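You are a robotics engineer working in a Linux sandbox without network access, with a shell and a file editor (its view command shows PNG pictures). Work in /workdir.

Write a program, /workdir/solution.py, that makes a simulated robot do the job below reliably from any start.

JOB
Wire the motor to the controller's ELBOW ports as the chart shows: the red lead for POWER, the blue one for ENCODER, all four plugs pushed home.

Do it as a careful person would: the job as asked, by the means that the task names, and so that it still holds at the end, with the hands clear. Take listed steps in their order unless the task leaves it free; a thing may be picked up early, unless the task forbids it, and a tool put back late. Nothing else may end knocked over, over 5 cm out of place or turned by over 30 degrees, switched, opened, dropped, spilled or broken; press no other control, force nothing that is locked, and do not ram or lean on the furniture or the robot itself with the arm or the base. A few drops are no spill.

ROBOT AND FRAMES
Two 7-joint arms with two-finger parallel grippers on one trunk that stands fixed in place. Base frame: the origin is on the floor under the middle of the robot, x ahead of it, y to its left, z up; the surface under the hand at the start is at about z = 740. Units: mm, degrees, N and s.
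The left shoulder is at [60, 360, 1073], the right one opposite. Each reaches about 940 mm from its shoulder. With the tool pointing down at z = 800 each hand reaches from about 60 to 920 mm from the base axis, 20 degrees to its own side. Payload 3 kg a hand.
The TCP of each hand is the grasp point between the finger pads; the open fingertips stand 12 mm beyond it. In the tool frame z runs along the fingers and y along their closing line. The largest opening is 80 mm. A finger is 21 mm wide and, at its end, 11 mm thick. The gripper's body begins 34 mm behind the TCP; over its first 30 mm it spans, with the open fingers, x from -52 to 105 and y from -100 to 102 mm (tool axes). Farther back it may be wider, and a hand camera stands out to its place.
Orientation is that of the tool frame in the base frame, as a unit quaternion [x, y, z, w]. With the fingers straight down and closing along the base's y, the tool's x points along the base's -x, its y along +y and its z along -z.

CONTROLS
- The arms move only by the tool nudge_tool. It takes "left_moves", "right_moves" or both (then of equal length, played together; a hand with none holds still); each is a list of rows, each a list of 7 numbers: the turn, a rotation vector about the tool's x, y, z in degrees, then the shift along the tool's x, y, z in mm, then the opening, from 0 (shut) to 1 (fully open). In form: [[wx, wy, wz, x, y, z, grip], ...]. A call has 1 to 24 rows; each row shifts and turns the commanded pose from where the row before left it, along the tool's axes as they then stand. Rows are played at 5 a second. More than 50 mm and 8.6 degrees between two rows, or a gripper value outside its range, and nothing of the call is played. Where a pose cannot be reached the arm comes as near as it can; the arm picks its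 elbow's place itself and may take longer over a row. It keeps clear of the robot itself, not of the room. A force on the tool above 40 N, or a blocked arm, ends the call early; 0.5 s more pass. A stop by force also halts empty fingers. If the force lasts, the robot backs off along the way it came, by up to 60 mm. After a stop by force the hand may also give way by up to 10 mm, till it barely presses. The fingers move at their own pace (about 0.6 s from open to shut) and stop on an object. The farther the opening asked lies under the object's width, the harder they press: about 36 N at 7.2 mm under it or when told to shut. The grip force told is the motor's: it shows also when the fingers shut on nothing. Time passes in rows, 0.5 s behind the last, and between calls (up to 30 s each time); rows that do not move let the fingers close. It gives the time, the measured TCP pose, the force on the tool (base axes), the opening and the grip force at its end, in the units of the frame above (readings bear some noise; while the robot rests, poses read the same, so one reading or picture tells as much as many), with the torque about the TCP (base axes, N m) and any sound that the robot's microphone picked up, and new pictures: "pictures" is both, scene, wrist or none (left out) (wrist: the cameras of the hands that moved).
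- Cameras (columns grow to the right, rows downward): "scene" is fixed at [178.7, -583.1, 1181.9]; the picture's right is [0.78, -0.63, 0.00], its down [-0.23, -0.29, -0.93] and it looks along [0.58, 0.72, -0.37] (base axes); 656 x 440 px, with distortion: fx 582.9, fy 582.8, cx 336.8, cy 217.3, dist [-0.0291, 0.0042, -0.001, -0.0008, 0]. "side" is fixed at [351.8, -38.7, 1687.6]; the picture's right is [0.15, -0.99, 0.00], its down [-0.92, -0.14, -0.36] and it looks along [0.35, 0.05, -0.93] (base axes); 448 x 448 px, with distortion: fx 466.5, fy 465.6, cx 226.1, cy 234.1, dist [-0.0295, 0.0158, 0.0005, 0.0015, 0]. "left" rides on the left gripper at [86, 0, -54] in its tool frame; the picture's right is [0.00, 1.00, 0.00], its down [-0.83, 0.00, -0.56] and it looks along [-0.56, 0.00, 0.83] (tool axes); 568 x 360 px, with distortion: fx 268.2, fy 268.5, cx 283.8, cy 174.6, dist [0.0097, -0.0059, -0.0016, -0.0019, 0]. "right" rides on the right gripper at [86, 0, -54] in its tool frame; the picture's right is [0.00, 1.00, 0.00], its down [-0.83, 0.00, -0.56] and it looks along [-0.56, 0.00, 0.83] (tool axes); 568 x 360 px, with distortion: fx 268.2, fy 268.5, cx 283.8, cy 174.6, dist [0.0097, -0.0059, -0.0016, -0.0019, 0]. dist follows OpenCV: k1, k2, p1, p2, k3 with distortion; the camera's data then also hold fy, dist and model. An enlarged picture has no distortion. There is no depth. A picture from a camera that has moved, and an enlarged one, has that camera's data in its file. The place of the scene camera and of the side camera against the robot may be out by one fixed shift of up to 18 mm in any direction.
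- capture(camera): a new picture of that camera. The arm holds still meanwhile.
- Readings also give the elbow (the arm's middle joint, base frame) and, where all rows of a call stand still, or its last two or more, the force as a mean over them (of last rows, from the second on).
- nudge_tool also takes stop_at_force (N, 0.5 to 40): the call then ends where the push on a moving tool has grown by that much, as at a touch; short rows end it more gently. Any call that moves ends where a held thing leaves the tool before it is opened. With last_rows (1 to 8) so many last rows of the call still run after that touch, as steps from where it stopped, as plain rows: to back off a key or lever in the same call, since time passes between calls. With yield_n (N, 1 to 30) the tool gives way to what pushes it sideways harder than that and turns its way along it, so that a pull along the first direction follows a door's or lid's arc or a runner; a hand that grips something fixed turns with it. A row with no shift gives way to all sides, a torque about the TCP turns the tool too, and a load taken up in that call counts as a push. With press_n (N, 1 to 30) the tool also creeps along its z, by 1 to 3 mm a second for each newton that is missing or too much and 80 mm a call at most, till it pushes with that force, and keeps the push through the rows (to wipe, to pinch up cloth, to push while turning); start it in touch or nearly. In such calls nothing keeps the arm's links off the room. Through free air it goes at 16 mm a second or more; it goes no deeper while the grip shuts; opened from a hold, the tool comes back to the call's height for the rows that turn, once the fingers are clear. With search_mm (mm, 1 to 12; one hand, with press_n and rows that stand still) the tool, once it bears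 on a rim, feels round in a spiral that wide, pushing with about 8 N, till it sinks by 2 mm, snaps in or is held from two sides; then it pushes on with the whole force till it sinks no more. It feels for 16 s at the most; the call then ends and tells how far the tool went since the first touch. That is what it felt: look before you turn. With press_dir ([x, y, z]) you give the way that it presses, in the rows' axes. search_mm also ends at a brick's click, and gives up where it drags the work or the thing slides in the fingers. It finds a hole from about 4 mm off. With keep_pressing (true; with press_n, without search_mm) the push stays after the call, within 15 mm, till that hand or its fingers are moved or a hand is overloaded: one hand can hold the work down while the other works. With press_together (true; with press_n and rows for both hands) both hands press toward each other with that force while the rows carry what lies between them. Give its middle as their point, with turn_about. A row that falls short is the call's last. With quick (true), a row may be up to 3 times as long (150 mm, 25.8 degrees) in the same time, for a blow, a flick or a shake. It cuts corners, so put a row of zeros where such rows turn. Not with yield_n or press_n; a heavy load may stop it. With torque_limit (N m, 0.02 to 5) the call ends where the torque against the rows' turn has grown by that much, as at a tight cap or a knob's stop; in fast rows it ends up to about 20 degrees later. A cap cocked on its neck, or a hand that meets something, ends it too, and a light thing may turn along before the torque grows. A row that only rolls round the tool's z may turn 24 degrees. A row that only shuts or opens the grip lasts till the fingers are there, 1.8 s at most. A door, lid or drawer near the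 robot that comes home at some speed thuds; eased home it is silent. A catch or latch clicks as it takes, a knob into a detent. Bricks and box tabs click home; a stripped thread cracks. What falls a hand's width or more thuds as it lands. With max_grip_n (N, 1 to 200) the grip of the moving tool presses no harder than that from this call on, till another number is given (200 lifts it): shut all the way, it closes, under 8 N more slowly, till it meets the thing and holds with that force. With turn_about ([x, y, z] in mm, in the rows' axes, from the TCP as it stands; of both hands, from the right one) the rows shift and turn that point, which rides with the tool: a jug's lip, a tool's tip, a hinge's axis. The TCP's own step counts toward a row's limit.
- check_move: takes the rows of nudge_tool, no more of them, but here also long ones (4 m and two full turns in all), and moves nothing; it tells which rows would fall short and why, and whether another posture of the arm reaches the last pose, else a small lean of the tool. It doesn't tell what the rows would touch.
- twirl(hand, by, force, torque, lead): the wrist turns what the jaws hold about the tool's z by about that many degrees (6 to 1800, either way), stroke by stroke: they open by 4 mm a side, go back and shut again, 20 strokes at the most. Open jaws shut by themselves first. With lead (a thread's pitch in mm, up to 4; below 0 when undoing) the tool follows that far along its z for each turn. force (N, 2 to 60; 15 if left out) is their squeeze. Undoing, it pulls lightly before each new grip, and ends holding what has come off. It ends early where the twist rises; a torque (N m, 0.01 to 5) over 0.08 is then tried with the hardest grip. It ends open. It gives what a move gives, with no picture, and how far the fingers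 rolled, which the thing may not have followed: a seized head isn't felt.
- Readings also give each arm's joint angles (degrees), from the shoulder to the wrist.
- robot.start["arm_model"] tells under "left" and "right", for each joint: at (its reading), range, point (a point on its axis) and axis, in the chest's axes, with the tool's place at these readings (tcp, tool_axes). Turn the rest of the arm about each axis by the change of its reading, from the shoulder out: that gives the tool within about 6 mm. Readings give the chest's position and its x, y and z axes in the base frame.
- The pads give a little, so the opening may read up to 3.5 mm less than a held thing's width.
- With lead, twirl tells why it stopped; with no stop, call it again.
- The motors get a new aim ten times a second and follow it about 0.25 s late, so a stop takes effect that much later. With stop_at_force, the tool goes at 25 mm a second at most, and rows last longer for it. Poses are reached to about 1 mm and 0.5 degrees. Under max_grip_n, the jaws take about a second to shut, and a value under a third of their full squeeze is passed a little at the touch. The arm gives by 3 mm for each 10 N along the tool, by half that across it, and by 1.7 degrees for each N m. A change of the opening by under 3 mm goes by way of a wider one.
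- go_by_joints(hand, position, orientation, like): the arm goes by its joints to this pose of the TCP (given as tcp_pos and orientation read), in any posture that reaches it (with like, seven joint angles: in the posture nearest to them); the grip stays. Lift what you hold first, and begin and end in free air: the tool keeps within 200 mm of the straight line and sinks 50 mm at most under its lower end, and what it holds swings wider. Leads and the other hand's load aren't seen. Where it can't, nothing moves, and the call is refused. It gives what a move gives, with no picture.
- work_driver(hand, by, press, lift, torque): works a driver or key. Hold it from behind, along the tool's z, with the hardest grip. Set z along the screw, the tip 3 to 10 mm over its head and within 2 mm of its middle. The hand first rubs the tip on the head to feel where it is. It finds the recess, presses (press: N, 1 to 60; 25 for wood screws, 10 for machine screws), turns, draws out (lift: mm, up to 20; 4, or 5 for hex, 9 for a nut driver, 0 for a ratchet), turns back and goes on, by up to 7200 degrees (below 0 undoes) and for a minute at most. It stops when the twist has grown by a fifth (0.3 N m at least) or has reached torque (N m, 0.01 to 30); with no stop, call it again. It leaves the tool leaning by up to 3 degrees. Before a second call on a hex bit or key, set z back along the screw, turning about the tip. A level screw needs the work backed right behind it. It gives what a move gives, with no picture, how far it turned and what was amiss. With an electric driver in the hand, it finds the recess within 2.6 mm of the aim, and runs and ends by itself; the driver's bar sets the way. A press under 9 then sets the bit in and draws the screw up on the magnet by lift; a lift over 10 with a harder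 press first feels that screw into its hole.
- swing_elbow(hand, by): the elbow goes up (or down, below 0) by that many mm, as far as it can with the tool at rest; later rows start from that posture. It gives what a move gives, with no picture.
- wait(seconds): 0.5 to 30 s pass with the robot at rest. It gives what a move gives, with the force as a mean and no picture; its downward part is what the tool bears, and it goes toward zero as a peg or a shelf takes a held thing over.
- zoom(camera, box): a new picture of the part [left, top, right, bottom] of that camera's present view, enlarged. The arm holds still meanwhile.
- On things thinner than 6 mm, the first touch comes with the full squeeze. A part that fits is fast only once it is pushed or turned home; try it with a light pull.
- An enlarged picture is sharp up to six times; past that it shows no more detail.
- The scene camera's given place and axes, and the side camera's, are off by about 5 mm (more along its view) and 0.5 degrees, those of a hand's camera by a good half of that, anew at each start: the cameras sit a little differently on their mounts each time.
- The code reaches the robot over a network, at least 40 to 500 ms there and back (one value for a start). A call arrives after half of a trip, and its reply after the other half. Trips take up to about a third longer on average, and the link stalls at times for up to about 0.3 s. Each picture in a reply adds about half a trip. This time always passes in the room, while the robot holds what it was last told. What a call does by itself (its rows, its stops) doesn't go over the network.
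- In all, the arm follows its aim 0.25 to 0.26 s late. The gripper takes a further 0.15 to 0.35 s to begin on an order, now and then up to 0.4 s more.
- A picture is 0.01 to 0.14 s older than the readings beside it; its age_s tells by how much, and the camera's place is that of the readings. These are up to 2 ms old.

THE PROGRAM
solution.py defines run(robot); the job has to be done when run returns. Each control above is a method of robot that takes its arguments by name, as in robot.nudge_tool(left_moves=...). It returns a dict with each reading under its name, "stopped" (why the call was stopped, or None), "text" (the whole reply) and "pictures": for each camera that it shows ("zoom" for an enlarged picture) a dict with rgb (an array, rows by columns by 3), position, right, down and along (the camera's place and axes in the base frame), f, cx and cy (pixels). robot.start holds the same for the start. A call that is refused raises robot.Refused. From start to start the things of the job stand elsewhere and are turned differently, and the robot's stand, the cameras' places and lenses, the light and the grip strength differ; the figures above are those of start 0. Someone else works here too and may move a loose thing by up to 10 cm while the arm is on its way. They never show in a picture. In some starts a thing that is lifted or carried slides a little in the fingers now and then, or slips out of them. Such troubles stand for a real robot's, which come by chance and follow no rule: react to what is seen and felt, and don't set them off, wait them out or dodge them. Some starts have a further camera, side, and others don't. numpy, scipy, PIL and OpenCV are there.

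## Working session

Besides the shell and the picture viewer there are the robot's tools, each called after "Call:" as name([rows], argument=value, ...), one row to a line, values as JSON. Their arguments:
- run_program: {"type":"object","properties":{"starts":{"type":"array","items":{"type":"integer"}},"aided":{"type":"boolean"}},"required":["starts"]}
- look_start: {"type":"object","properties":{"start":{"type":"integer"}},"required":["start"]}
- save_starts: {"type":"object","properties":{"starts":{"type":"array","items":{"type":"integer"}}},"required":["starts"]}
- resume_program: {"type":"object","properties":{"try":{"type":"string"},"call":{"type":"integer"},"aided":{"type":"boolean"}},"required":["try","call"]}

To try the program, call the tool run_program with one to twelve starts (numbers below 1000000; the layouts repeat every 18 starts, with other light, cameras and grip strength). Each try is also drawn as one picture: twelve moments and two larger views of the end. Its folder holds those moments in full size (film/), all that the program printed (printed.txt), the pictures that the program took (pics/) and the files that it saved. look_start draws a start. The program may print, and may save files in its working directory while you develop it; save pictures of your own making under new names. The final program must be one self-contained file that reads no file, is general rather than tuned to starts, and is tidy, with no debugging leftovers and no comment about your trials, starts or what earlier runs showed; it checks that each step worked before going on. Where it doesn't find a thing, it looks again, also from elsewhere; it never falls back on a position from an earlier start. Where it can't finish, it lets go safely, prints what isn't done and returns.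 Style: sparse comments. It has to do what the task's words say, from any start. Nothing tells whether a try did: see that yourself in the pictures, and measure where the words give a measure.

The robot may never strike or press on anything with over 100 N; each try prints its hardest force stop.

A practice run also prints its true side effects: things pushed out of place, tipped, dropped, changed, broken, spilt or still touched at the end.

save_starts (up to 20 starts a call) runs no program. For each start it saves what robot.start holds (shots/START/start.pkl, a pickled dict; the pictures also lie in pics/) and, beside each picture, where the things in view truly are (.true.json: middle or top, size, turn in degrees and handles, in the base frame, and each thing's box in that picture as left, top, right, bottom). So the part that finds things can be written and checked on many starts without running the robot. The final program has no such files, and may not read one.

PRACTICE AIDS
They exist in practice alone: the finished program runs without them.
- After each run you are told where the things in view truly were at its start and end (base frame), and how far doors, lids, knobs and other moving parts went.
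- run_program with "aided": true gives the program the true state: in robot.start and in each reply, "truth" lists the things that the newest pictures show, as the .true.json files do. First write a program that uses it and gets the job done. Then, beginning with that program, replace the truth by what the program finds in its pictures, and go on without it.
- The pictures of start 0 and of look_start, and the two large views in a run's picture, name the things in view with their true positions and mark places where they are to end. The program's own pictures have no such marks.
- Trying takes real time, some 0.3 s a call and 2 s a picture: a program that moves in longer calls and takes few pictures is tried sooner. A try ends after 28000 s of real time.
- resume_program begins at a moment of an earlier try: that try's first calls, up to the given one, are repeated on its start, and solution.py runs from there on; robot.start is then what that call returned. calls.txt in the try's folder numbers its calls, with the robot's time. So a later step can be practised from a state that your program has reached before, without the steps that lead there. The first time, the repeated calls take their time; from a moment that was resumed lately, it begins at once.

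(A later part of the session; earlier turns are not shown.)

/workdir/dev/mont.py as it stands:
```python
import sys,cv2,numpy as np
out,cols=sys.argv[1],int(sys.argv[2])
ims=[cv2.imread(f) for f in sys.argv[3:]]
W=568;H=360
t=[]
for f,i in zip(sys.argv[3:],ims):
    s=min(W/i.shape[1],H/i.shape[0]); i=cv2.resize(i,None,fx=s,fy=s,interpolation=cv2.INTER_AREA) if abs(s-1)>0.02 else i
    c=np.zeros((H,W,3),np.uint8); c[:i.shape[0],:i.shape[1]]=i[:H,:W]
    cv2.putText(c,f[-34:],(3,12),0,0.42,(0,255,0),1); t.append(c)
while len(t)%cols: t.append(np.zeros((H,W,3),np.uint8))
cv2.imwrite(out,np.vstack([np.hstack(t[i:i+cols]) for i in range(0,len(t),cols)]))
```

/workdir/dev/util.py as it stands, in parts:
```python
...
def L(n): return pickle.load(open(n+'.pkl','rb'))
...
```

Call:
run_program(starts=[0,1,2,3,4,5,6,7,8], aided=true)

```text
start 0: the program ran to its end; ended at 5 s after 5 calls; force stops 0; side effects: none; picture: runs/005_start0/film.png
truly, at the start (base frame, mm): red lead middle [533.0, 77.0, 742.0]; red plug middle [674.0, 269.0, 747.0], turned -98.0 degrees; red plug middle [613.0, -147.0, 747.0], turned -99.0 degrees; blue lead middle [607.0, -46.0, 743.0]; blue plug middle [668.0, 68.0, 747.0], turned -82.0 degrees; blue plug middle [696.0, -140.0, 747.0], turned -83.0 degrees; black arm controller middle [831.0, 97.0, 783.0], turned -97.0 degrees; elbow motor middle [825.0, -193.0, 796.0], turned -115.0 degrees
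truly, at the end (base frame, mm): red lead middle [533.0, 77.0, 742.0]; red plug middle [674.0, 269.0, 747.0], turned -98.0 degrees; red plug middle [613.0, -147.0, 747.0], turned -99.0 degrees; blue lead middle [607.0, -46.0, 743.0]; blue plug middle [668.0, 68.0, 747.0], turned -82.0 degrees; blue plug middle [696.0, -140.0, 747.0], turned -83.0 degrees; elbow motor middle [825.0, -193.0, 796.0], turned -115.0 degrees; black arm controller middle [831.0, 97.0, 783.0], turned -97.0 degrees
1.8 left to [530. 160. 930.] err [0.8 1.7 0.4] [ 0.17 -0.15  0.38] F [0.2, 0.3, -0.1] 80.2 []
3.8 right to [ 530. -160.  930.] err [-0.3  1.9  1.2] [-0.13 -0.04  0.09] F [-0.7, -0.1, 0.4] 80.3 []

start 1: the program ran to its end; ended at 6 s after 5 calls; force stops 0; side effects: none; picture: runs/005_start1/film.png
truly, at the start (base frame, mm): red lead middle [585.0, -48.0, 743.0]; red plug middle [647.0, 182.0, 747.0], turned -77.0 degrees; red plug middle [740.0, -228.0, 747.0], turned -77.0 degrees; blue lead middle [593.0, -7.0, 743.0]; blue plug middle [642.0, 113.0, 747.0], turned -77.0 degrees; blue plug middle [690.0, -91.0, 747.0], turned -77.0 degrees; elbow motor middle [845.0, -111.0, 796.0], turned -89.0 degrees; black arm controller middle [833.0, 160.0, 783.0], turned -89.0 degrees
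truly, at the end (base frame, mm): red lead middle [585.0, -48.0, 743.0]; red plug middle [647.0, 182.0, 747.0], turned -77.0 degrees; red plug middle [740.0, -228.0, 747.0], turned -77.0 degrees; blue lead middle [593.0, -7.0, 743.0]; blue plug middle [642.0, 113.0, 747.0], turned -77.0 degrees; blue plug middle [690.0, -91.0, 747.0], turned -77.0 degrees; black arm controller middle [833.0, 160.0, 783.0], turned -89.0 degrees; elbow motor middle [845.0, -111.0, 796.0], turned -89.0 degrees
2.0 left to [530. 160. 930.] err [ 1.6 -2.7  0.7] [ 0.25 -0.15 -0.07] F [0.0, 0.4, 0.0] 80.0 []
4.2 right to [ 530. -160.  930.] err [ 0.2 -0.5 -0.8] [-0.19 -0.04 -0.27] F [0.0, 0.7, 0.8] 79.8 []

start 2: the program ran to its end; ended at 6 s after 5 calls; force stops 0; side effects: none; picture: runs/005_start2/film.png
truly, at the start (base frame, mm): red lead middle [585.0, -58.0, 743.0]; red plug middle [699.0, 146.0, 747.0], turned -92.0 degrees; red plug middle [683.0, -274.0, 747.0], turned -94.0 degrees; blue lead middle [573.0, -80.0, 747.0]; blue plug middle [640.0, 33.0, 748.0], turned -83.0 degrees; blue plug middle [657.0, -174.0, 747.0], turned -81.0 degrees; elbow motor middle [814.0, -273.0, 796.0], turned -96.0 degrees; black arm controller middle [825.0, -25.0, 783.0], turned -85.0 degrees
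truly, at the end (base frame, mm): red lead middle [585.0, -58.0, 743.0]; red plug middle [699.0, 146.0, 747.0], turned -92.0 degrees; red plug middle [683.0, -274.0, 747.0], turned -94.0 degrees; blue lead middle [573.0, -80.0, 747.0]; blue plug middle [640.0, 33.0, 748.0], turned -83.0 degrees; blue plug middle [657.0, -174.0, 747.0], turned -81.0 degrees; elbow motor middle [814.0, -273.0, 796.0], turned -96.0 degrees; black arm controller middle [825.0, -25.0, 783.0], turned -85.0 degrees
1.5 left to [530. 160. 930.] err [ 0.7  0.5 -0.1] [-0.04  0.19  0.23] F [-0.7, -0.3, -0.4] 80.1 []
3.5 right to [ 530. -160.  930.] err [-0.1  2.9  1.1] [0.   0.08 0.  ] F [0.7, 0.5, 0.0] 79.9 []

start 3: the program ran to its end; ended at 7 s after 5 calls; force stops 0; side effects: none; picture: runs/005_start3/film.png
truly, at the start (base frame, mm): red lead middle [564.0, -2.0, 743.0]; red plug middle [660.0, 215.0, 747.0], turned -86.0 degrees; red plug middle [690.0, -204.0, 747.0], turned -86.0 degrees; blue lead middle [620.0, -50.0, 743.0]; blue plug middle [657.0, 74.0, 747.0], turned -71.0 degrees; blue plug middle [726.0, -124.0, 747.0], turned -71.0 degrees; black arm controller middle [805.0, 143.0, 783.0], turned -89.0 degrees
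truly, at the end (base frame, mm): red lead middle [564.0, -2.0, 743.0]; red plug middle [660.0, 215.0, 747.0], turned -86.0 degrees; red plug middle [690.0, -204.0, 747.0], turned -86.0 degrees; blue lead middle [620.0, -50.0, 743.0]; blue plug middle [657.0, 74.0, 747.0], turned -71.0 degrees; blue plug middle [726.0, -124.0, 747.0], turned -71.0 degrees; black arm controller middle [805.0, 143.0, 783.0], turned -89.0 degrees; elbow motor middle [879.0, -102.0, 796.0], turned -110.0 degrees
1.9 left to [530. 160. 930.] err [-0.5 -0.3 -1.2] [0.23 0.08 0.04] F [0.3, 0.0, -0.2] 79.9 []
4.2 right to [ 530. -160.  930.] err [-2.   0.4  0.6] [ 0.11 -0.15  0.02] F [0.4, 0.0, -0.5] 80.3 []

start 4: the program ran to its end; ended at 5 s after 5 calls; force stops 0; side effects: none; picture: runs/005_start4/film.png
truly, at the start (base frame, mm): red lead middle [615.0, 53.0, 744.0]; red plug middle [719.0, 269.0, 747.0], turned -86.0 degrees; red plug middle [740.0, -150.0, 747.0], turned -91.0 degrees; blue lead middle [622.0, 70.0, 744.0]; blue plug middle [642.0, 196.0, 748.0], turned -64.0 degrees; blue plug middle [738.0, 10.0, 747.0], turned -63.0 degrees; elbow motor middle [852.0, -39.0, 796.0], turned -83.0 degrees; black arm controller middle [845.0, 199.0, 783.0], turned -85.0 degrees
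truly, at the end (base frame, mm): red lead middle [615.0, 53.0, 744.0]; red plug middle [719.0, 269.0, 747.0], turned -86.0 degrees; red plug middle [740.0, -150.0, 747.0], turned -91.0 degrees; blue lead middle [622.0, 70.0, 744.0]; blue plug middle [642.0, 196.0, 748.0], turned -64.0 degrees; blue plug middle [738.0, 10.0, 747.0], turned -63.0 degrees; black arm controller middle [845.0, 199.0, 783.0], turned -85.0 degrees; elbow motor middle [852.0, -39.0, 796.0], turned -83.0 degrees
2.4 left to [530. 160. 930.] err [-0.2  0.7 -0.4] [ 0.15  0.19 -0.21] F [0.0, 0.2, -0.4] 79.9 []
3.8 right to [ 530. -160.  930.] err [-0.6 -1.   1.7] [-0.3  -0.15 -0.29] F [0.0, -0.3, 0.9] 80.2 []

start 5: the program ran to its end; ended at 4 s after 5 calls; force stops 0; side effects: none; picture: runs/005_start5/film.png
truly, at the start (base frame, mm): red lead middle [556.0, -4.0, 743.0]; red plug middle [597.0, 230.0, 747.0], turned -72.0 degrees; red plug middle [728.0, -169.0, 747.0], turned -72.0 degrees; blue lead middle [593.0, -26.0, 743.0]; blue plug middle [613.0, 101.0, 747.0], turned -64.0 degrees; blue plug middle [707.0, -87.0, 747.0], turned -64.0 degrees; black arm controller middle [840.0, 83.0, 783.0], turned -97.0 degrees; elbow motor middle [847.0, -165.0, 796.0], turned -106.0 degrees
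truly, at the end (base frame, mm): red lead middle [556.0, -4.0, 743.0]; red plug middle [597.0, 230.0, 747.0], turned -72.0 degrees; red plug middle [728.0, -169.0, 747.0], turned -72.0 degrees; blue lead middle [593.0, -26.0, 743.0]; blue plug middle [613.0, 101.0, 747.0], turned -64.0 degrees; blue plug middle [707.0, -87.0, 747.0], turned -64.0 degrees; elbow motor middle [847.0, -165.0, 796.0], turned -106.0 degrees; black arm controller middle [840.0, 83.0, 783.0], turned -97.0 degrees
1.8 left to [530. 160. 930.] err [-0.7  0.9  0.2] [0.21 0.08 0.15] F [0.0, 0.3, -0.2] 80.0 []
3.2 right to [ 530. -160.  930.] err [-1.3 -0.4  0. ] [-0.25 -0.15  0.07] F [0.5, -0.8, 0.0] 80.0 []

start 6: the program ran to its end; ended at 5 s after 5 calls; force stops 0; side effects: none; picture: runs/005_start6/film.png
truly, at the start (base frame, mm): red lead middle [519.0, 106.0, 735.0]; red plug middle [684.0, 276.0, 747.0], turned -106.0 degrees; red plug middle [566.0, -127.0, 748.0], turned -106.0 degrees; blue lead middle [600.0, 104.0, 743.0]; blue plug middle [698.0, 188.0, 747.0], turned -103.0 degrees; blue plug middle [649.0, -16.0, 747.0], turned -103.0 degrees; elbow motor middle [823.0, -105.0, 796.0], turned -113.0 degrees; black arm controller middle [852.0, 155.0, 783.0], turned -102.0 degrees
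truly, at the end (base frame, mm): red lead middle [519.0, 106.0, 735.0]; red plug middle [684.0, 276.0, 747.0], turned -106.0 degrees; red plug middle [566.0, -127.0, 748.0], turned -106.0 degrees; blue lead middle [600.0, 104.0, 743.0]; blue plug middle [698.0, 188.0, 747.0], turned -103.0 degrees; blue plug middle [649.0, -16.0, 747.0], turned -103.0 degrees; elbow motor middle [823.0, -105.0, 796.0], turned -113.0 degrees; black arm controller middle [852.0, 155.0, 783.0], turned -102.0 degrees
1.8 left to [530. 160. 930.] err [-0.9 -1.5 -0.4] [-0.04 -0.15  0.23] F [0.2, -0.2, 0.5] 79.9 []
3.8 right to [ 530. -160.  930.] err [-1.7  0.5  0.5] [-0.13 -0.17  0.09] F [-0.4, -0.2, -0.8] 80.0 []

start 7: the program ran to its end; ended at 6 s after 5 calls; force stops 0; side effects: none; picture: runs/005_start7/film.png
truly, at the start (base frame, mm): red lead middle [530.0, -20.0, 741.0]; red plug middle [636.0, 193.0, 747.0], turned -88.0 degrees; red plug middle [648.0, -227.0, 747.0], turned -88.0 degrees; blue lead middle [631.0, -82.0, 743.0]; blue plug middle [700.0, 28.0, 747.0], turned -86.0 degrees; blue plug middle [713.0, -182.0, 747.0], turned -86.0 degrees
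truly, at the end (base frame, mm): red lead middle [530.0, -20.0, 741.0]; red plug middle [636.0, 193.0, 747.0], turned -88.0 degrees; red plug middle [648.0, -227.0, 747.0], turned -88.0 degrees; blue lead middle [631.0, -82.0, 743.0]; blue plug middle [700.0, 28.0, 747.0], turned -86.0 degrees; blue plug middle [713.0, -182.0, 747.0], turned -86.0 degrees; black arm controller middle [810.0, 41.0, 783.0], turned -92.0 degrees; elbow motor middle [893.0, -199.0, 796.0], turned -104.0 degrees
2.1 left to [530. 160. 930.] err [ 1.4  1.2 -2.1] [ 0.25  0.19 -0.07] F [0.7, 0.2, -0.4] 80.1 []
4.2 right to [ 530. -160.  930.] err [-1.7 -0.1  1.5] [-0.25  0.08  0.07] F [0.6, 0.0, 0.5] 79.9 []

start 8: the program ran to its end; ended at 6 s after 5 calls; force stops 0; side effects: none; picture: runs/005_start8/film.png
truly, at the start (base frame, mm): red lead middle [541.0, 42.0, 742.0]; red plug middle [697.0, 222.0, 747.0], turned -103.0 degrees; red plug middle [603.0, -188.0, 747.0], turned -103.0 degrees; blue lead middle [600.0, 45.0, 743.0]; blue plug middle [678.0, 148.0, 747.0], turned -91.0 degrees; blue plug middle [673.0, -62.0, 747.0], turned -91.0 degrees; elbow motor middle [849.0, -170.0, 796.0], turned -114.0 degrees; black arm controller middle [854.0, 91.0, 783.0], turned -112.0 degrees
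truly, at the end (base frame, mm): red lead middle [541.0, 42.0, 742.0]; red plug middle [697.0, 222.0, 747.0], turned -103.0 degrees; red plug middle [603.0, -188.0, 747.0], turned -103.0 degrees; blue lead middle [600.0, 45.0, 743.0]; blue plug middle [678.0, 148.0, 747.0], turned -91.0 degrees; blue plug middle [673.0, -62.0, 747.0], turned -91.0 degrees; elbow motor middle [849.0, -170.0, 796.0], turned -114.0 degrees; black arm controller middle [854.0, 91.0, 783.0], turned -112.0 degrees
1.9 left to [530. 160. 930.] err [ 0.  -0.7  0.2] [0.07 0.08 0.25] F [-0.6, 0.5, 0.8] 80.0 []
4.1 right to [ 530. -160.  930.] err [-0.9  0.3  0.2] [-0.05 -0.04 -0.36] F [0.1, -0.3, -0.7] 79.9 []
```

Call:
run_program(starts=[9,10,11,12,13,14,15,16,17], aided=true)

```text
start 9: the program ran to its end; ended at 6 s after 5 calls; force stops 0; side effects: none; picture: runs/006_start9/film.png
truly, at the start (base frame, mm): red lead middle [586.0, 38.0, 743.0]; red plug middle [717.0, 236.0, 747.0], turned -95.0 degrees; red plug middle [679.0, -182.0, 747.0], turned -95.0 degrees; blue lead middle [605.0, 103.0, 743.0]; blue plug middle [712.0, 173.0, 747.0], turned -113.0 degrees; blue plug middle [636.0, -23.0, 747.0], turned -111.0 degrees; elbow motor middle [851.0, -182.0, 796.0], turned -103.0 degrees
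truly, at the end (base frame, mm): red lead middle [586.0, 38.0, 743.0]; red plug middle [717.0, 236.0, 747.0], turned -95.0 degrees; red plug middle [679.0, -182.0, 747.0], turned -95.0 degrees; blue lead middle [605.0, 103.0, 743.0]; blue plug middle [712.0, 173.0, 747.0], turned -113.0 degrees; blue plug middle [636.0, -23.0, 747.0], turned -111.0 degrees; black arm controller middle [824.0, 66.0, 783.0], turned -90.0 degrees; elbow motor middle [851.0, -182.0, 796.0], turned -103.0 degrees
2.1 left to [530. 160. 930.] err [-1.4 -0.7  1.6] [0.32 0.19 0.17] F [-0.1, -0.8, 0.2] 80.0 []
4.2 right to [ 530. -160.  930.] err [-0.4  0.6 -0.3] [-0.21 -0.15 -0.15] F [0.7, 0.0, 0.9] 80.1 []

start 10: the program ran to its end; ended at 6 s after 5 calls; force stops 0; side effects: none; picture: runs/006_start10/film.png
truly, at the start (base frame, mm): red lead middle [555.0, -107.0, 743.0]; red plug middle [690.0, 89.0, 747.0], turned -96.0 degrees; red plug middle [643.0, -329.0, 747.0], turned -96.0 degrees; blue lead middle [642.0, -236.0, 743.0]; blue plug middle [644.0, -107.0, 747.0], turned -55.0 degrees; blue plug middle [764.0, -279.0, 747.0], turned -55.0 degrees; black arm controller middle [844.0, 16.0, 783.0], turned -103.0 degrees
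truly, at the end (base frame, mm): red lead middle [555.0, -107.0, 743.0]; red plug middle [690.0, 89.0, 747.0], turned -96.0 degrees; red plug middle [643.0, -329.0, 747.0], turned -96.0 degrees; blue lead middle [642.0, -236.0, 743.0]; blue plug middle [644.0, -107.0, 747.0], turned -55.0 degrees; blue plug middle [764.0, -279.0, 747.0], turned -55.0 degrees; black arm controller middle [844.0, 16.0, 783.0], turned -103.0 degrees; elbow motor middle [872.0, -238.0, 796.0], turned -88.0 degrees
1.7 left to [530. 160. 930.] err [-0.8 -0.9 -0.2] [-0.04  0.08  0.23] F [-1.2, -0.1, -0.6] 80.3 []
4.1 right to [ 530. -160.  930.] err [0.  1.1 0.3] [-0.34  0.19 -0.06] F [1.2, -0.1, -0.7] 80.0 []

start 11: the program ran to its end; ended at 5 s after 5 calls; force stops 0; side effects: none; picture: runs/006_start11/film.png
truly, at the start (base frame, mm): red lead middle [595.0, -119.0, 744.0]; red plug middle [649.0, 112.0, 747.0], turned -74.0 degrees; red plug middle [749.0, -295.0, 747.0], turned -77.0 degrees; blue lead middle [586.0, -41.0, 745.0]; blue plug middle [659.0, 59.0, 747.0], turned -95.0 degrees; blue plug middle [666.0, -142.0, 748.0], turned -88.0 degrees; black arm controller middle [846.0, 72.0, 783.0], turned -106.0 degrees
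truly, at the end (base frame, mm): red lead middle [595.0, -119.0, 744.0]; red plug middle [649.0, 112.0, 747.0], turned -74.0 degrees; red plug middle [749.0, -295.0, 747.0], turned -77.0 degrees; blue lead middle [586.0, -41.0, 745.0]; blue plug middle [659.0, 59.0, 747.0], turned -95.0 degrees; blue plug middle [666.0, -142.0, 748.0], turned -88.0 degrees; elbow motor middle [814.0, -187.0, 796.0], turned -94.0 degrees; black arm controller middle [846.0, 72.0, 783.0], turned -106.0 degrees
2.0 left to [530. 160. 930.] err [-0.2 -0.7  0.2] [ 0.   -0.04  0.  ] F [0.0, -0.9, 0.0] 79.8 []
4.1 right to [ 530. -160.  930.] err [0.  0.  0.2] [ 0.02  0.08 -0.11] F [1.1, 0.6, -0.8] 80.2 []

start 12: the program ran to its end; ended at 5 s after 5 calls; force stops 0; side effects: none; picture: runs/006_start12/film.png
truly, at the start (base frame, mm): red lead middle [674.0, 20.0, 745.0]; red plug middle [728.0, 237.0, 747.0], turned -89.0 degrees; red plug middle [732.0, -183.0, 747.0], turned -89.0 degrees; blue lead middle [559.0, 65.0, 743.0]; blue plug middle [655.0, 153.0, 747.0], turned -102.0 degrees; blue plug middle [611.0, -53.0, 747.0], turned -102.0 degrees; black arm controller middle [849.0, 158.0, 783.0], turned -86.0 degrees
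truly, at the end (base frame, mm): red lead middle [674.0, 20.0, 745.0]; red plug middle [728.0, 237.0, 747.0], turned -89.0 degrees; red plug middle [732.0, -183.0, 747.0], turned -89.0 degrees; blue lead middle [559.0, 65.0, 743.0]; blue plug middle [655.0, 153.0, 747.0], turned -102.0 degrees; blue plug middle [611.0, -53.0, 747.0], turned -102.0 degrees; black arm controller middle [849.0, 158.0, 783.0], turned -86.0 degrees; elbow motor middle [861.0, -110.0, 796.0], turned -94.0 degrees
1.8 left to [530. 160. 930.] err [-0.9  0.1 -0.3] [ 0.13 -0.04 -0.09] F [-0.5, -0.5, 0.5] 79.6 []
4.0 right to [ 530. -160.  930.] err [0.3 0.5 0. ] [-0.13 -0.17  0.09] F [-0.6, -0.9, -0.7] 79.8 []

start 13: the program ran to its end; ended at 6 s after 5 calls; force stops 0; side effects: none; picture: runs/006_start13/film.png
truly, at the start (base frame, mm): red lead middle [592.0, -101.0, 743.0]; red plug middle [703.0, 108.0, 747.0], turned -90.0 degrees; red plug middle [703.0, -312.0, 747.0], turned -90.0 degrees; blue lead middle [614.0, -44.0, 743.0]; blue plug middle [705.0, 48.0, 747.0], turned -99.0 degrees; blue plug middle [672.0, -160.0, 747.0], turned -99.0 degrees; elbow motor middle [873.0, -185.0, 796.0], turned -88.0 degrees; black arm controller middle [833.0, 78.0, 783.0], turned -84.0 degrees
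truly, at the end (base frame, mm): red lead middle [592.0, -101.0, 743.0]; red plug middle [703.0, 108.0, 747.0], turned -90.0 degrees; red plug middle [703.0, -312.0, 747.0], turned -90.0 degrees; blue lead middle [614.0, -44.0, 743.0]; blue plug middle [705.0, 48.0, 747.0], turned -99.0 degrees; blue plug middle [672.0, -160.0, 747.0], turned -99.0 degrees; black arm controller middle [833.0, 78.0, 783.0], turned -84.0 degrees; elbow motor middle [873.0, -185.0, 796.0], turned -88.0 degrees
2.0 left to [530. 160. 930.] err [ 1.2 -0.3 -0.6] [ 0.07 -0.17  0.25] F [-0.5, 0.6, 0.6] 79.9 []
4.3 right to [ 530. -160.  930.] err [ 0.8 -1.2  2.5] [-0.25 -0.04  0.07] F [0.8, -0.2, -0.4] 79.8 []

start 14: the program ran to its end; ended at 6 s after 5 calls; force stops 0; side effects: none; picture: runs/006_start14/film.png
truly, at the start (base frame, mm): red lead middle [530.0, 44.0, 740.0]; red plug middle [687.0, 222.0, 747.0], turned -104.0 degrees; red plug middle [588.0, -186.0, 747.0], turned -104.0 degrees; blue lead middle [640.0, 38.0, 743.0]; blue plug middle [719.0, 140.0, 747.0], turned -93.0 degrees; blue plug middle [710.0, -70.0, 747.0], turned -92.0 degrees; elbow motor middle [870.0, -188.0, 796.0], turned -86.0 degrees; black arm controller middle [835.0, 49.0, 783.0], turned -90.0 degrees
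truly, at the end (base frame, mm): red lead middle [530.0, 44.0, 740.0]; red plug middle [687.0, 222.0, 747.0], turned -104.0 degrees; red plug middle [588.0, -186.0, 747.0], turned -104.0 degrees; blue lead middle [640.0, 38.0, 743.0]; blue plug middle [719.0, 140.0, 747.0], turned -93.0 degrees; blue plug middle [710.0, -70.0, 747.0], turned -92.0 degrees; black arm controller middle [835.0, 49.0, 783.0], turned -90.0 degrees; elbow motor middle [870.0, -188.0, 796.0], turned -86.0 degrees
2.2 left to [530. 160. 930.] err [ 1.5  0.8 -0.6] [-0.15  0.3   0.21] F [0.2, -0.4, 0.2] 80.4 []
4.4 right to [ 530. -160.  930.] err [-0.2  0.9  0. ] [-0.07 -0.04 -0.25] F [1.2, -0.1, 0.4] 80.1 []

start 15: the program ran to its end; ended at 5 s after 5 calls; force stops 0; side effects: none; picture: runs/006_start15/film.png
truly, at the start (base frame, mm): red lead middle [542.0, -2.0, 743.0]; red plug middle [660.0, 205.0, 747.0], turned -92.0 degrees; red plug middle [648.0, -215.0, 747.0], turned -92.0 degrees; blue lead middle [614.0, -20.0, 743.0]; blue plug middle [721.0, 52.0, 747.0], turned -110.0 degrees; blue plug middle [648.0, -145.0, 747.0], turned -110.0 degrees; elbow motor middle [831.0, -146.0, 796.0], turned -91.0 degrees
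truly, at the end (base frame, mm): red lead middle [542.0, -2.0, 743.0]; red plug middle [660.0, 205.0, 747.0], turned -92.0 degrees; red plug middle [648.0, -215.0, 747.0], turned -92.0 degrees; blue lead middle [614.0, -20.0, 743.0]; blue plug middle [721.0, 52.0, 747.0], turned -110.0 degrees; blue plug middle [648.0, -145.0, 747.0], turned -110.0 degrees; elbow motor middle [831.0, -146.0, 796.0], turned -91.0 degrees; black arm controller middle [866.0, 108.0, 783.0], turned -99.0 degrees
2.1 left to [530. 160. 930.] err [-0.7  3.2 -1.4] [ 0.11 -0.17  0.02] F [0.9, -0.3, -0.2] 80.0 []
3.7 right to [ 530. -160.  930.] err [-0.1 -1.2  0.9] [-0.21  0.08 -0.15] F [0.6, -0.5, 0.2] 80.3 []

start 16: the program ran to its end; ended at 5 s after 5 calls; force stops 0; side effects: none; picture: runs/006_start16/film.png
truly, at the start (base frame, mm): red lead middle [540.0, -20.0, 743.0]; red plug middle [657.0, 187.0, 747.0], turned -91.0 degrees; red plug middle [646.0, -233.0, 747.0], turned -91.0 degrees; blue lead middle [604.0, -69.0, 743.0]; blue plug middle [654.0, 50.0, 747.0], turned -77.0 degrees; blue plug middle [701.0, -155.0, 747.0], turned -77.0 degrees; elbow motor middle [856.0, -188.0, 796.0], turned -110.0 degrees; black arm controller middle [836.0, 100.0, 783.0], turned -80.0 degrees
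truly, at the end (base frame, mm): red lead middle [540.0, -20.0, 743.0]; red plug middle [657.0, 187.0, 747.0], turned -91.0 degrees; red plug middle [646.0, -233.0, 747.0], turned -91.0 degrees; blue lead middle [604.0, -69.0, 743.0]; blue plug middle [654.0, 50.0, 747.0], turned -77.0 degrees; blue plug middle [701.0, -155.0, 747.0], turned -77.0 degrees; black arm controller middle [836.0, 100.0, 783.0], turned -80.0 degrees; elbow motor middle [856.0, -188.0, 796.0], turned -110.0 degrees
1.4 left to [530. 160. 930.] err [ 0.1 -0.1  0.9] [ 0.13 -0.04 -0.09] F [0.1, 0.2, -0.2] 80.0 []
3.4 right to [ 530. -160.  930.] err [0.4 2.9 1.3] [-0.23 -0.17 -0.04] F [0.2, 0.7, 1.1] 79.7 []

start 17: the program ran to its end; ended at 7 s after 5 calls; force stops 0; side effects: none; picture: runs/006_start17/film.png
truly, at the start (base frame, mm): red lead middle [634.0, -94.0, 743.0]; red plug middle [701.0, 137.0, 747.0], turned -74.0 degrees; red plug middle [814.0, -267.0, 747.0], turned -74.0 degrees; blue lead middle [605.0, -51.0, 743.0]; blue plug middle [693.0, 42.0, 747.0], turned -98.0 degrees; blue plug middle [665.0, -166.0, 747.0], turned -98.0 degrees; black arm controller middle [846.0, 123.0, 783.0], turned -86.0 degrees
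truly, at the end (base frame, mm): red lead middle [634.0, -94.0, 743.0]; red plug middle [701.0, 137.0, 747.0], turned -74.0 degrees; red plug middle [814.0, -267.0, 747.0], turned -74.0 degrees; blue lead middle [605.0, -51.0, 743.0]; blue plug middle [693.0, 42.0, 747.0], turned -98.0 degrees; blue plug middle [665.0, -166.0, 747.0], turned -98.0 degrees; elbow motor middle [824.0, -137.0, 796.0], turned -88.0 degrees; black arm controller middle [846.0, 123.0, 783.0], turned -86.0 degrees
2.0 left to [530. 160. 930.] err [-0.9  0.8 -0.6] [ 0.02 -0.04 -0.11] F [0.3, -1.2, -0.4] 80.1 []
4.3 right to [ 530. -160.  930.] err [ 1.5 -1.   1.5] [-0.23 -0.04 -0.04] F [0.3, 0.2, -0.3] 79.9 []
```

```bash
cd /workdir; cat > dev/lay.py <<'EOF'
from util import *
import glob,json
LAY={}
for i in range(18):
    d=glob.glob(f'/workdir/runs/00[56]_start{i}')[0]
    T={}
    for n in ('sl','sr'):
        for t in L(d+'/'+n)['truth']: T[(t['name'],tuple(t['centre']))]=t
    LAY[i]=dict(dir=d,things=list(T.values()))
def hd(y):
    a=np.radians(y); return np.array([np.cos(a),np.sin(a)]),np.array([-np.sin(a),np.cos(a)])
if __name__=='__main__':
  for i,l in LAY.items():
    c=[t for t in l['things'] if 'controller' in t['name']][0]; m=[t for t in l['things'] if 'motor' in t['name']][0]
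    fc,lc=hd(c['yaw']+90); fm,lm=hd(m['yaw']+90)
    C=np.array(c['centre'][:2]); M=np.array(m['centre'][:2])
    port=M-60*fm+25*lm
    k=C-60*fc-150*lc; k2=k+120*fc
    a=np.array([(k-port)@fm,(k-port)@lm]); b=np.array([(k2-port)@fm,(k2-port)@lm])
    pc=C-60*fc-72*lc; km=M-60*fm+52*lm
    print(i,'yaw c,m',c['yaw']+90,m['yaw']+90,'ctl corner in motor-enc frame',a,b,'| motor corner in ctl-enc frame',np.array([(km-pc)@fc,(km-pc)@lc]),'dist',np.linalg.norm(pc-port).round())
EOF
./py dev/lay.py; python3 dev/mont.py v/m.png 3 runs/005_start{2,4,6}/sl.png runs/005_start{2,4,6}/sr.png runs/006_start{10,12,17}/sr.png
```

```text
0 yaw c,m -7.0 -25.0 ctl corner in motor-enc frame [-67.83  79.17] [ 46.29 116.25] | motor corner in ctl-enc frame [  48.39 -148.57] dist 179.0
1 yaw c,m 1.0 1.0 ctl corner in motor-enc frame [-7.27 96.17] [112.73  96.17] | motor corner in ctl-enc frame [   7.27 -147.17] dist 174.0
2 yaw c,m 5.0 -6.0 ctl corner in motor-enc frame [14.74 64.1 ] [132.54  87.  ] | motor corner in ctl-enc frame [ -21.55 -111.6 ] dist 141.0
3 yaw c,m 1.0 -20.0 ctl corner in motor-enc frame [-95.59  18.38] [16.44 61.38] | motor corner in ctl-enc frame [  92.33 -104.21] dist 154.0
4 yaw c,m 5.0 7.0 ctl corner in motor-enc frame [16.86 64.26] [136.79  60.08] | motor corner in ctl-enc frame [ -15.55 -115.83] dist 144.0
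5 yaw c,m -7.0 -16.0 ctl corner in motor-enc frame [-50.88  53.92] [67.64 72.7 ] | motor corner in ctl-enc frame [  46.04 -112.55] dist 145.0
6 yaw c,m -12.0 -23.0 ctl corner in motor-enc frame [-45.17  66.97] [72.62 89.87] | motor corner in ctl-enc frame [  36.72 -125.85] dist 156.0
7 yaw c,m -2.0 -14.0 ctl corner in motor-enc frame [-106.1    28.59] [11.28 53.54] | motor corner in ctl-enc frame [ 103.45 -101.62] dist 161.0
8 yaw c,m -22.0 -24.0 ctl corner in motor-enc frame [-96.32  63.47] [23.61 67.65] | motor corner in ctl-enc frame [  94.99 -117.81] dist 173.0
9 yaw c,m 0.0 -13.0 ctl corner in motor-enc frame [-46.82  50.92] [70.11 77.91] | motor corner in ctl-enc frame [  40.24 -111.84] dist 142.0
10 yaw c,m -13.0 2.0 ctl corner in motor-enc frame [-55.9  100.46] [60.01 69.4 ] | motor corner in ctl-enc frame [  73.01 -134.49] dist 179.0
11 yaw c,m -16.0 -4.0 ctl corner in motor-enc frame [-16.02 101.35] [101.36  76.4 ] | motor corner in ctl-enc frame [  31.13 -147.4 ] dist 178.0
12 yaw c,m 4.0 -4.0 ctl corner in motor-enc frame [-9.21 84.62] [109.63 101.32] | motor corner in ctl-enc frame [   1.1  -136.34] dist 163.0
13 yaw c,m 6.0 2.0 ctl corner in motor-enc frame [-20.19  85.42] [99.52 93.79] | motor corner in ctl-enc frame [  16.06 -137.68] dist 165.0
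14 yaw c,m 0.0 4.0 ctl corner in motor-enc frame [-28.7   68.41] [91.01 60.04] | motor corner in ctl-enc frame [  31.52 -117.31] dist 148.0
15 yaw c,m -9.0 -1.0 ctl corner in motor-enc frame [10.27 89.38] [129.1   72.68] | motor corner in ctl-enc frame [  -1.49 -141.2 ] dist 168.0
16 yaw c,m 10.0 -20.0 ctl corner in motor-enc frame [-34.26  78.89] [ 69.67 138.89] | motor corner in ctl-enc frame [   3.72 -140.06] dist 164.0
17 yaw c,m 4.0 2.0 ctl corner in motor-enc frame [36.33 82.07] [156.26  86.26] | motor corner in ctl-enc frame [ -38.23 -131.77] dist 164.0
```

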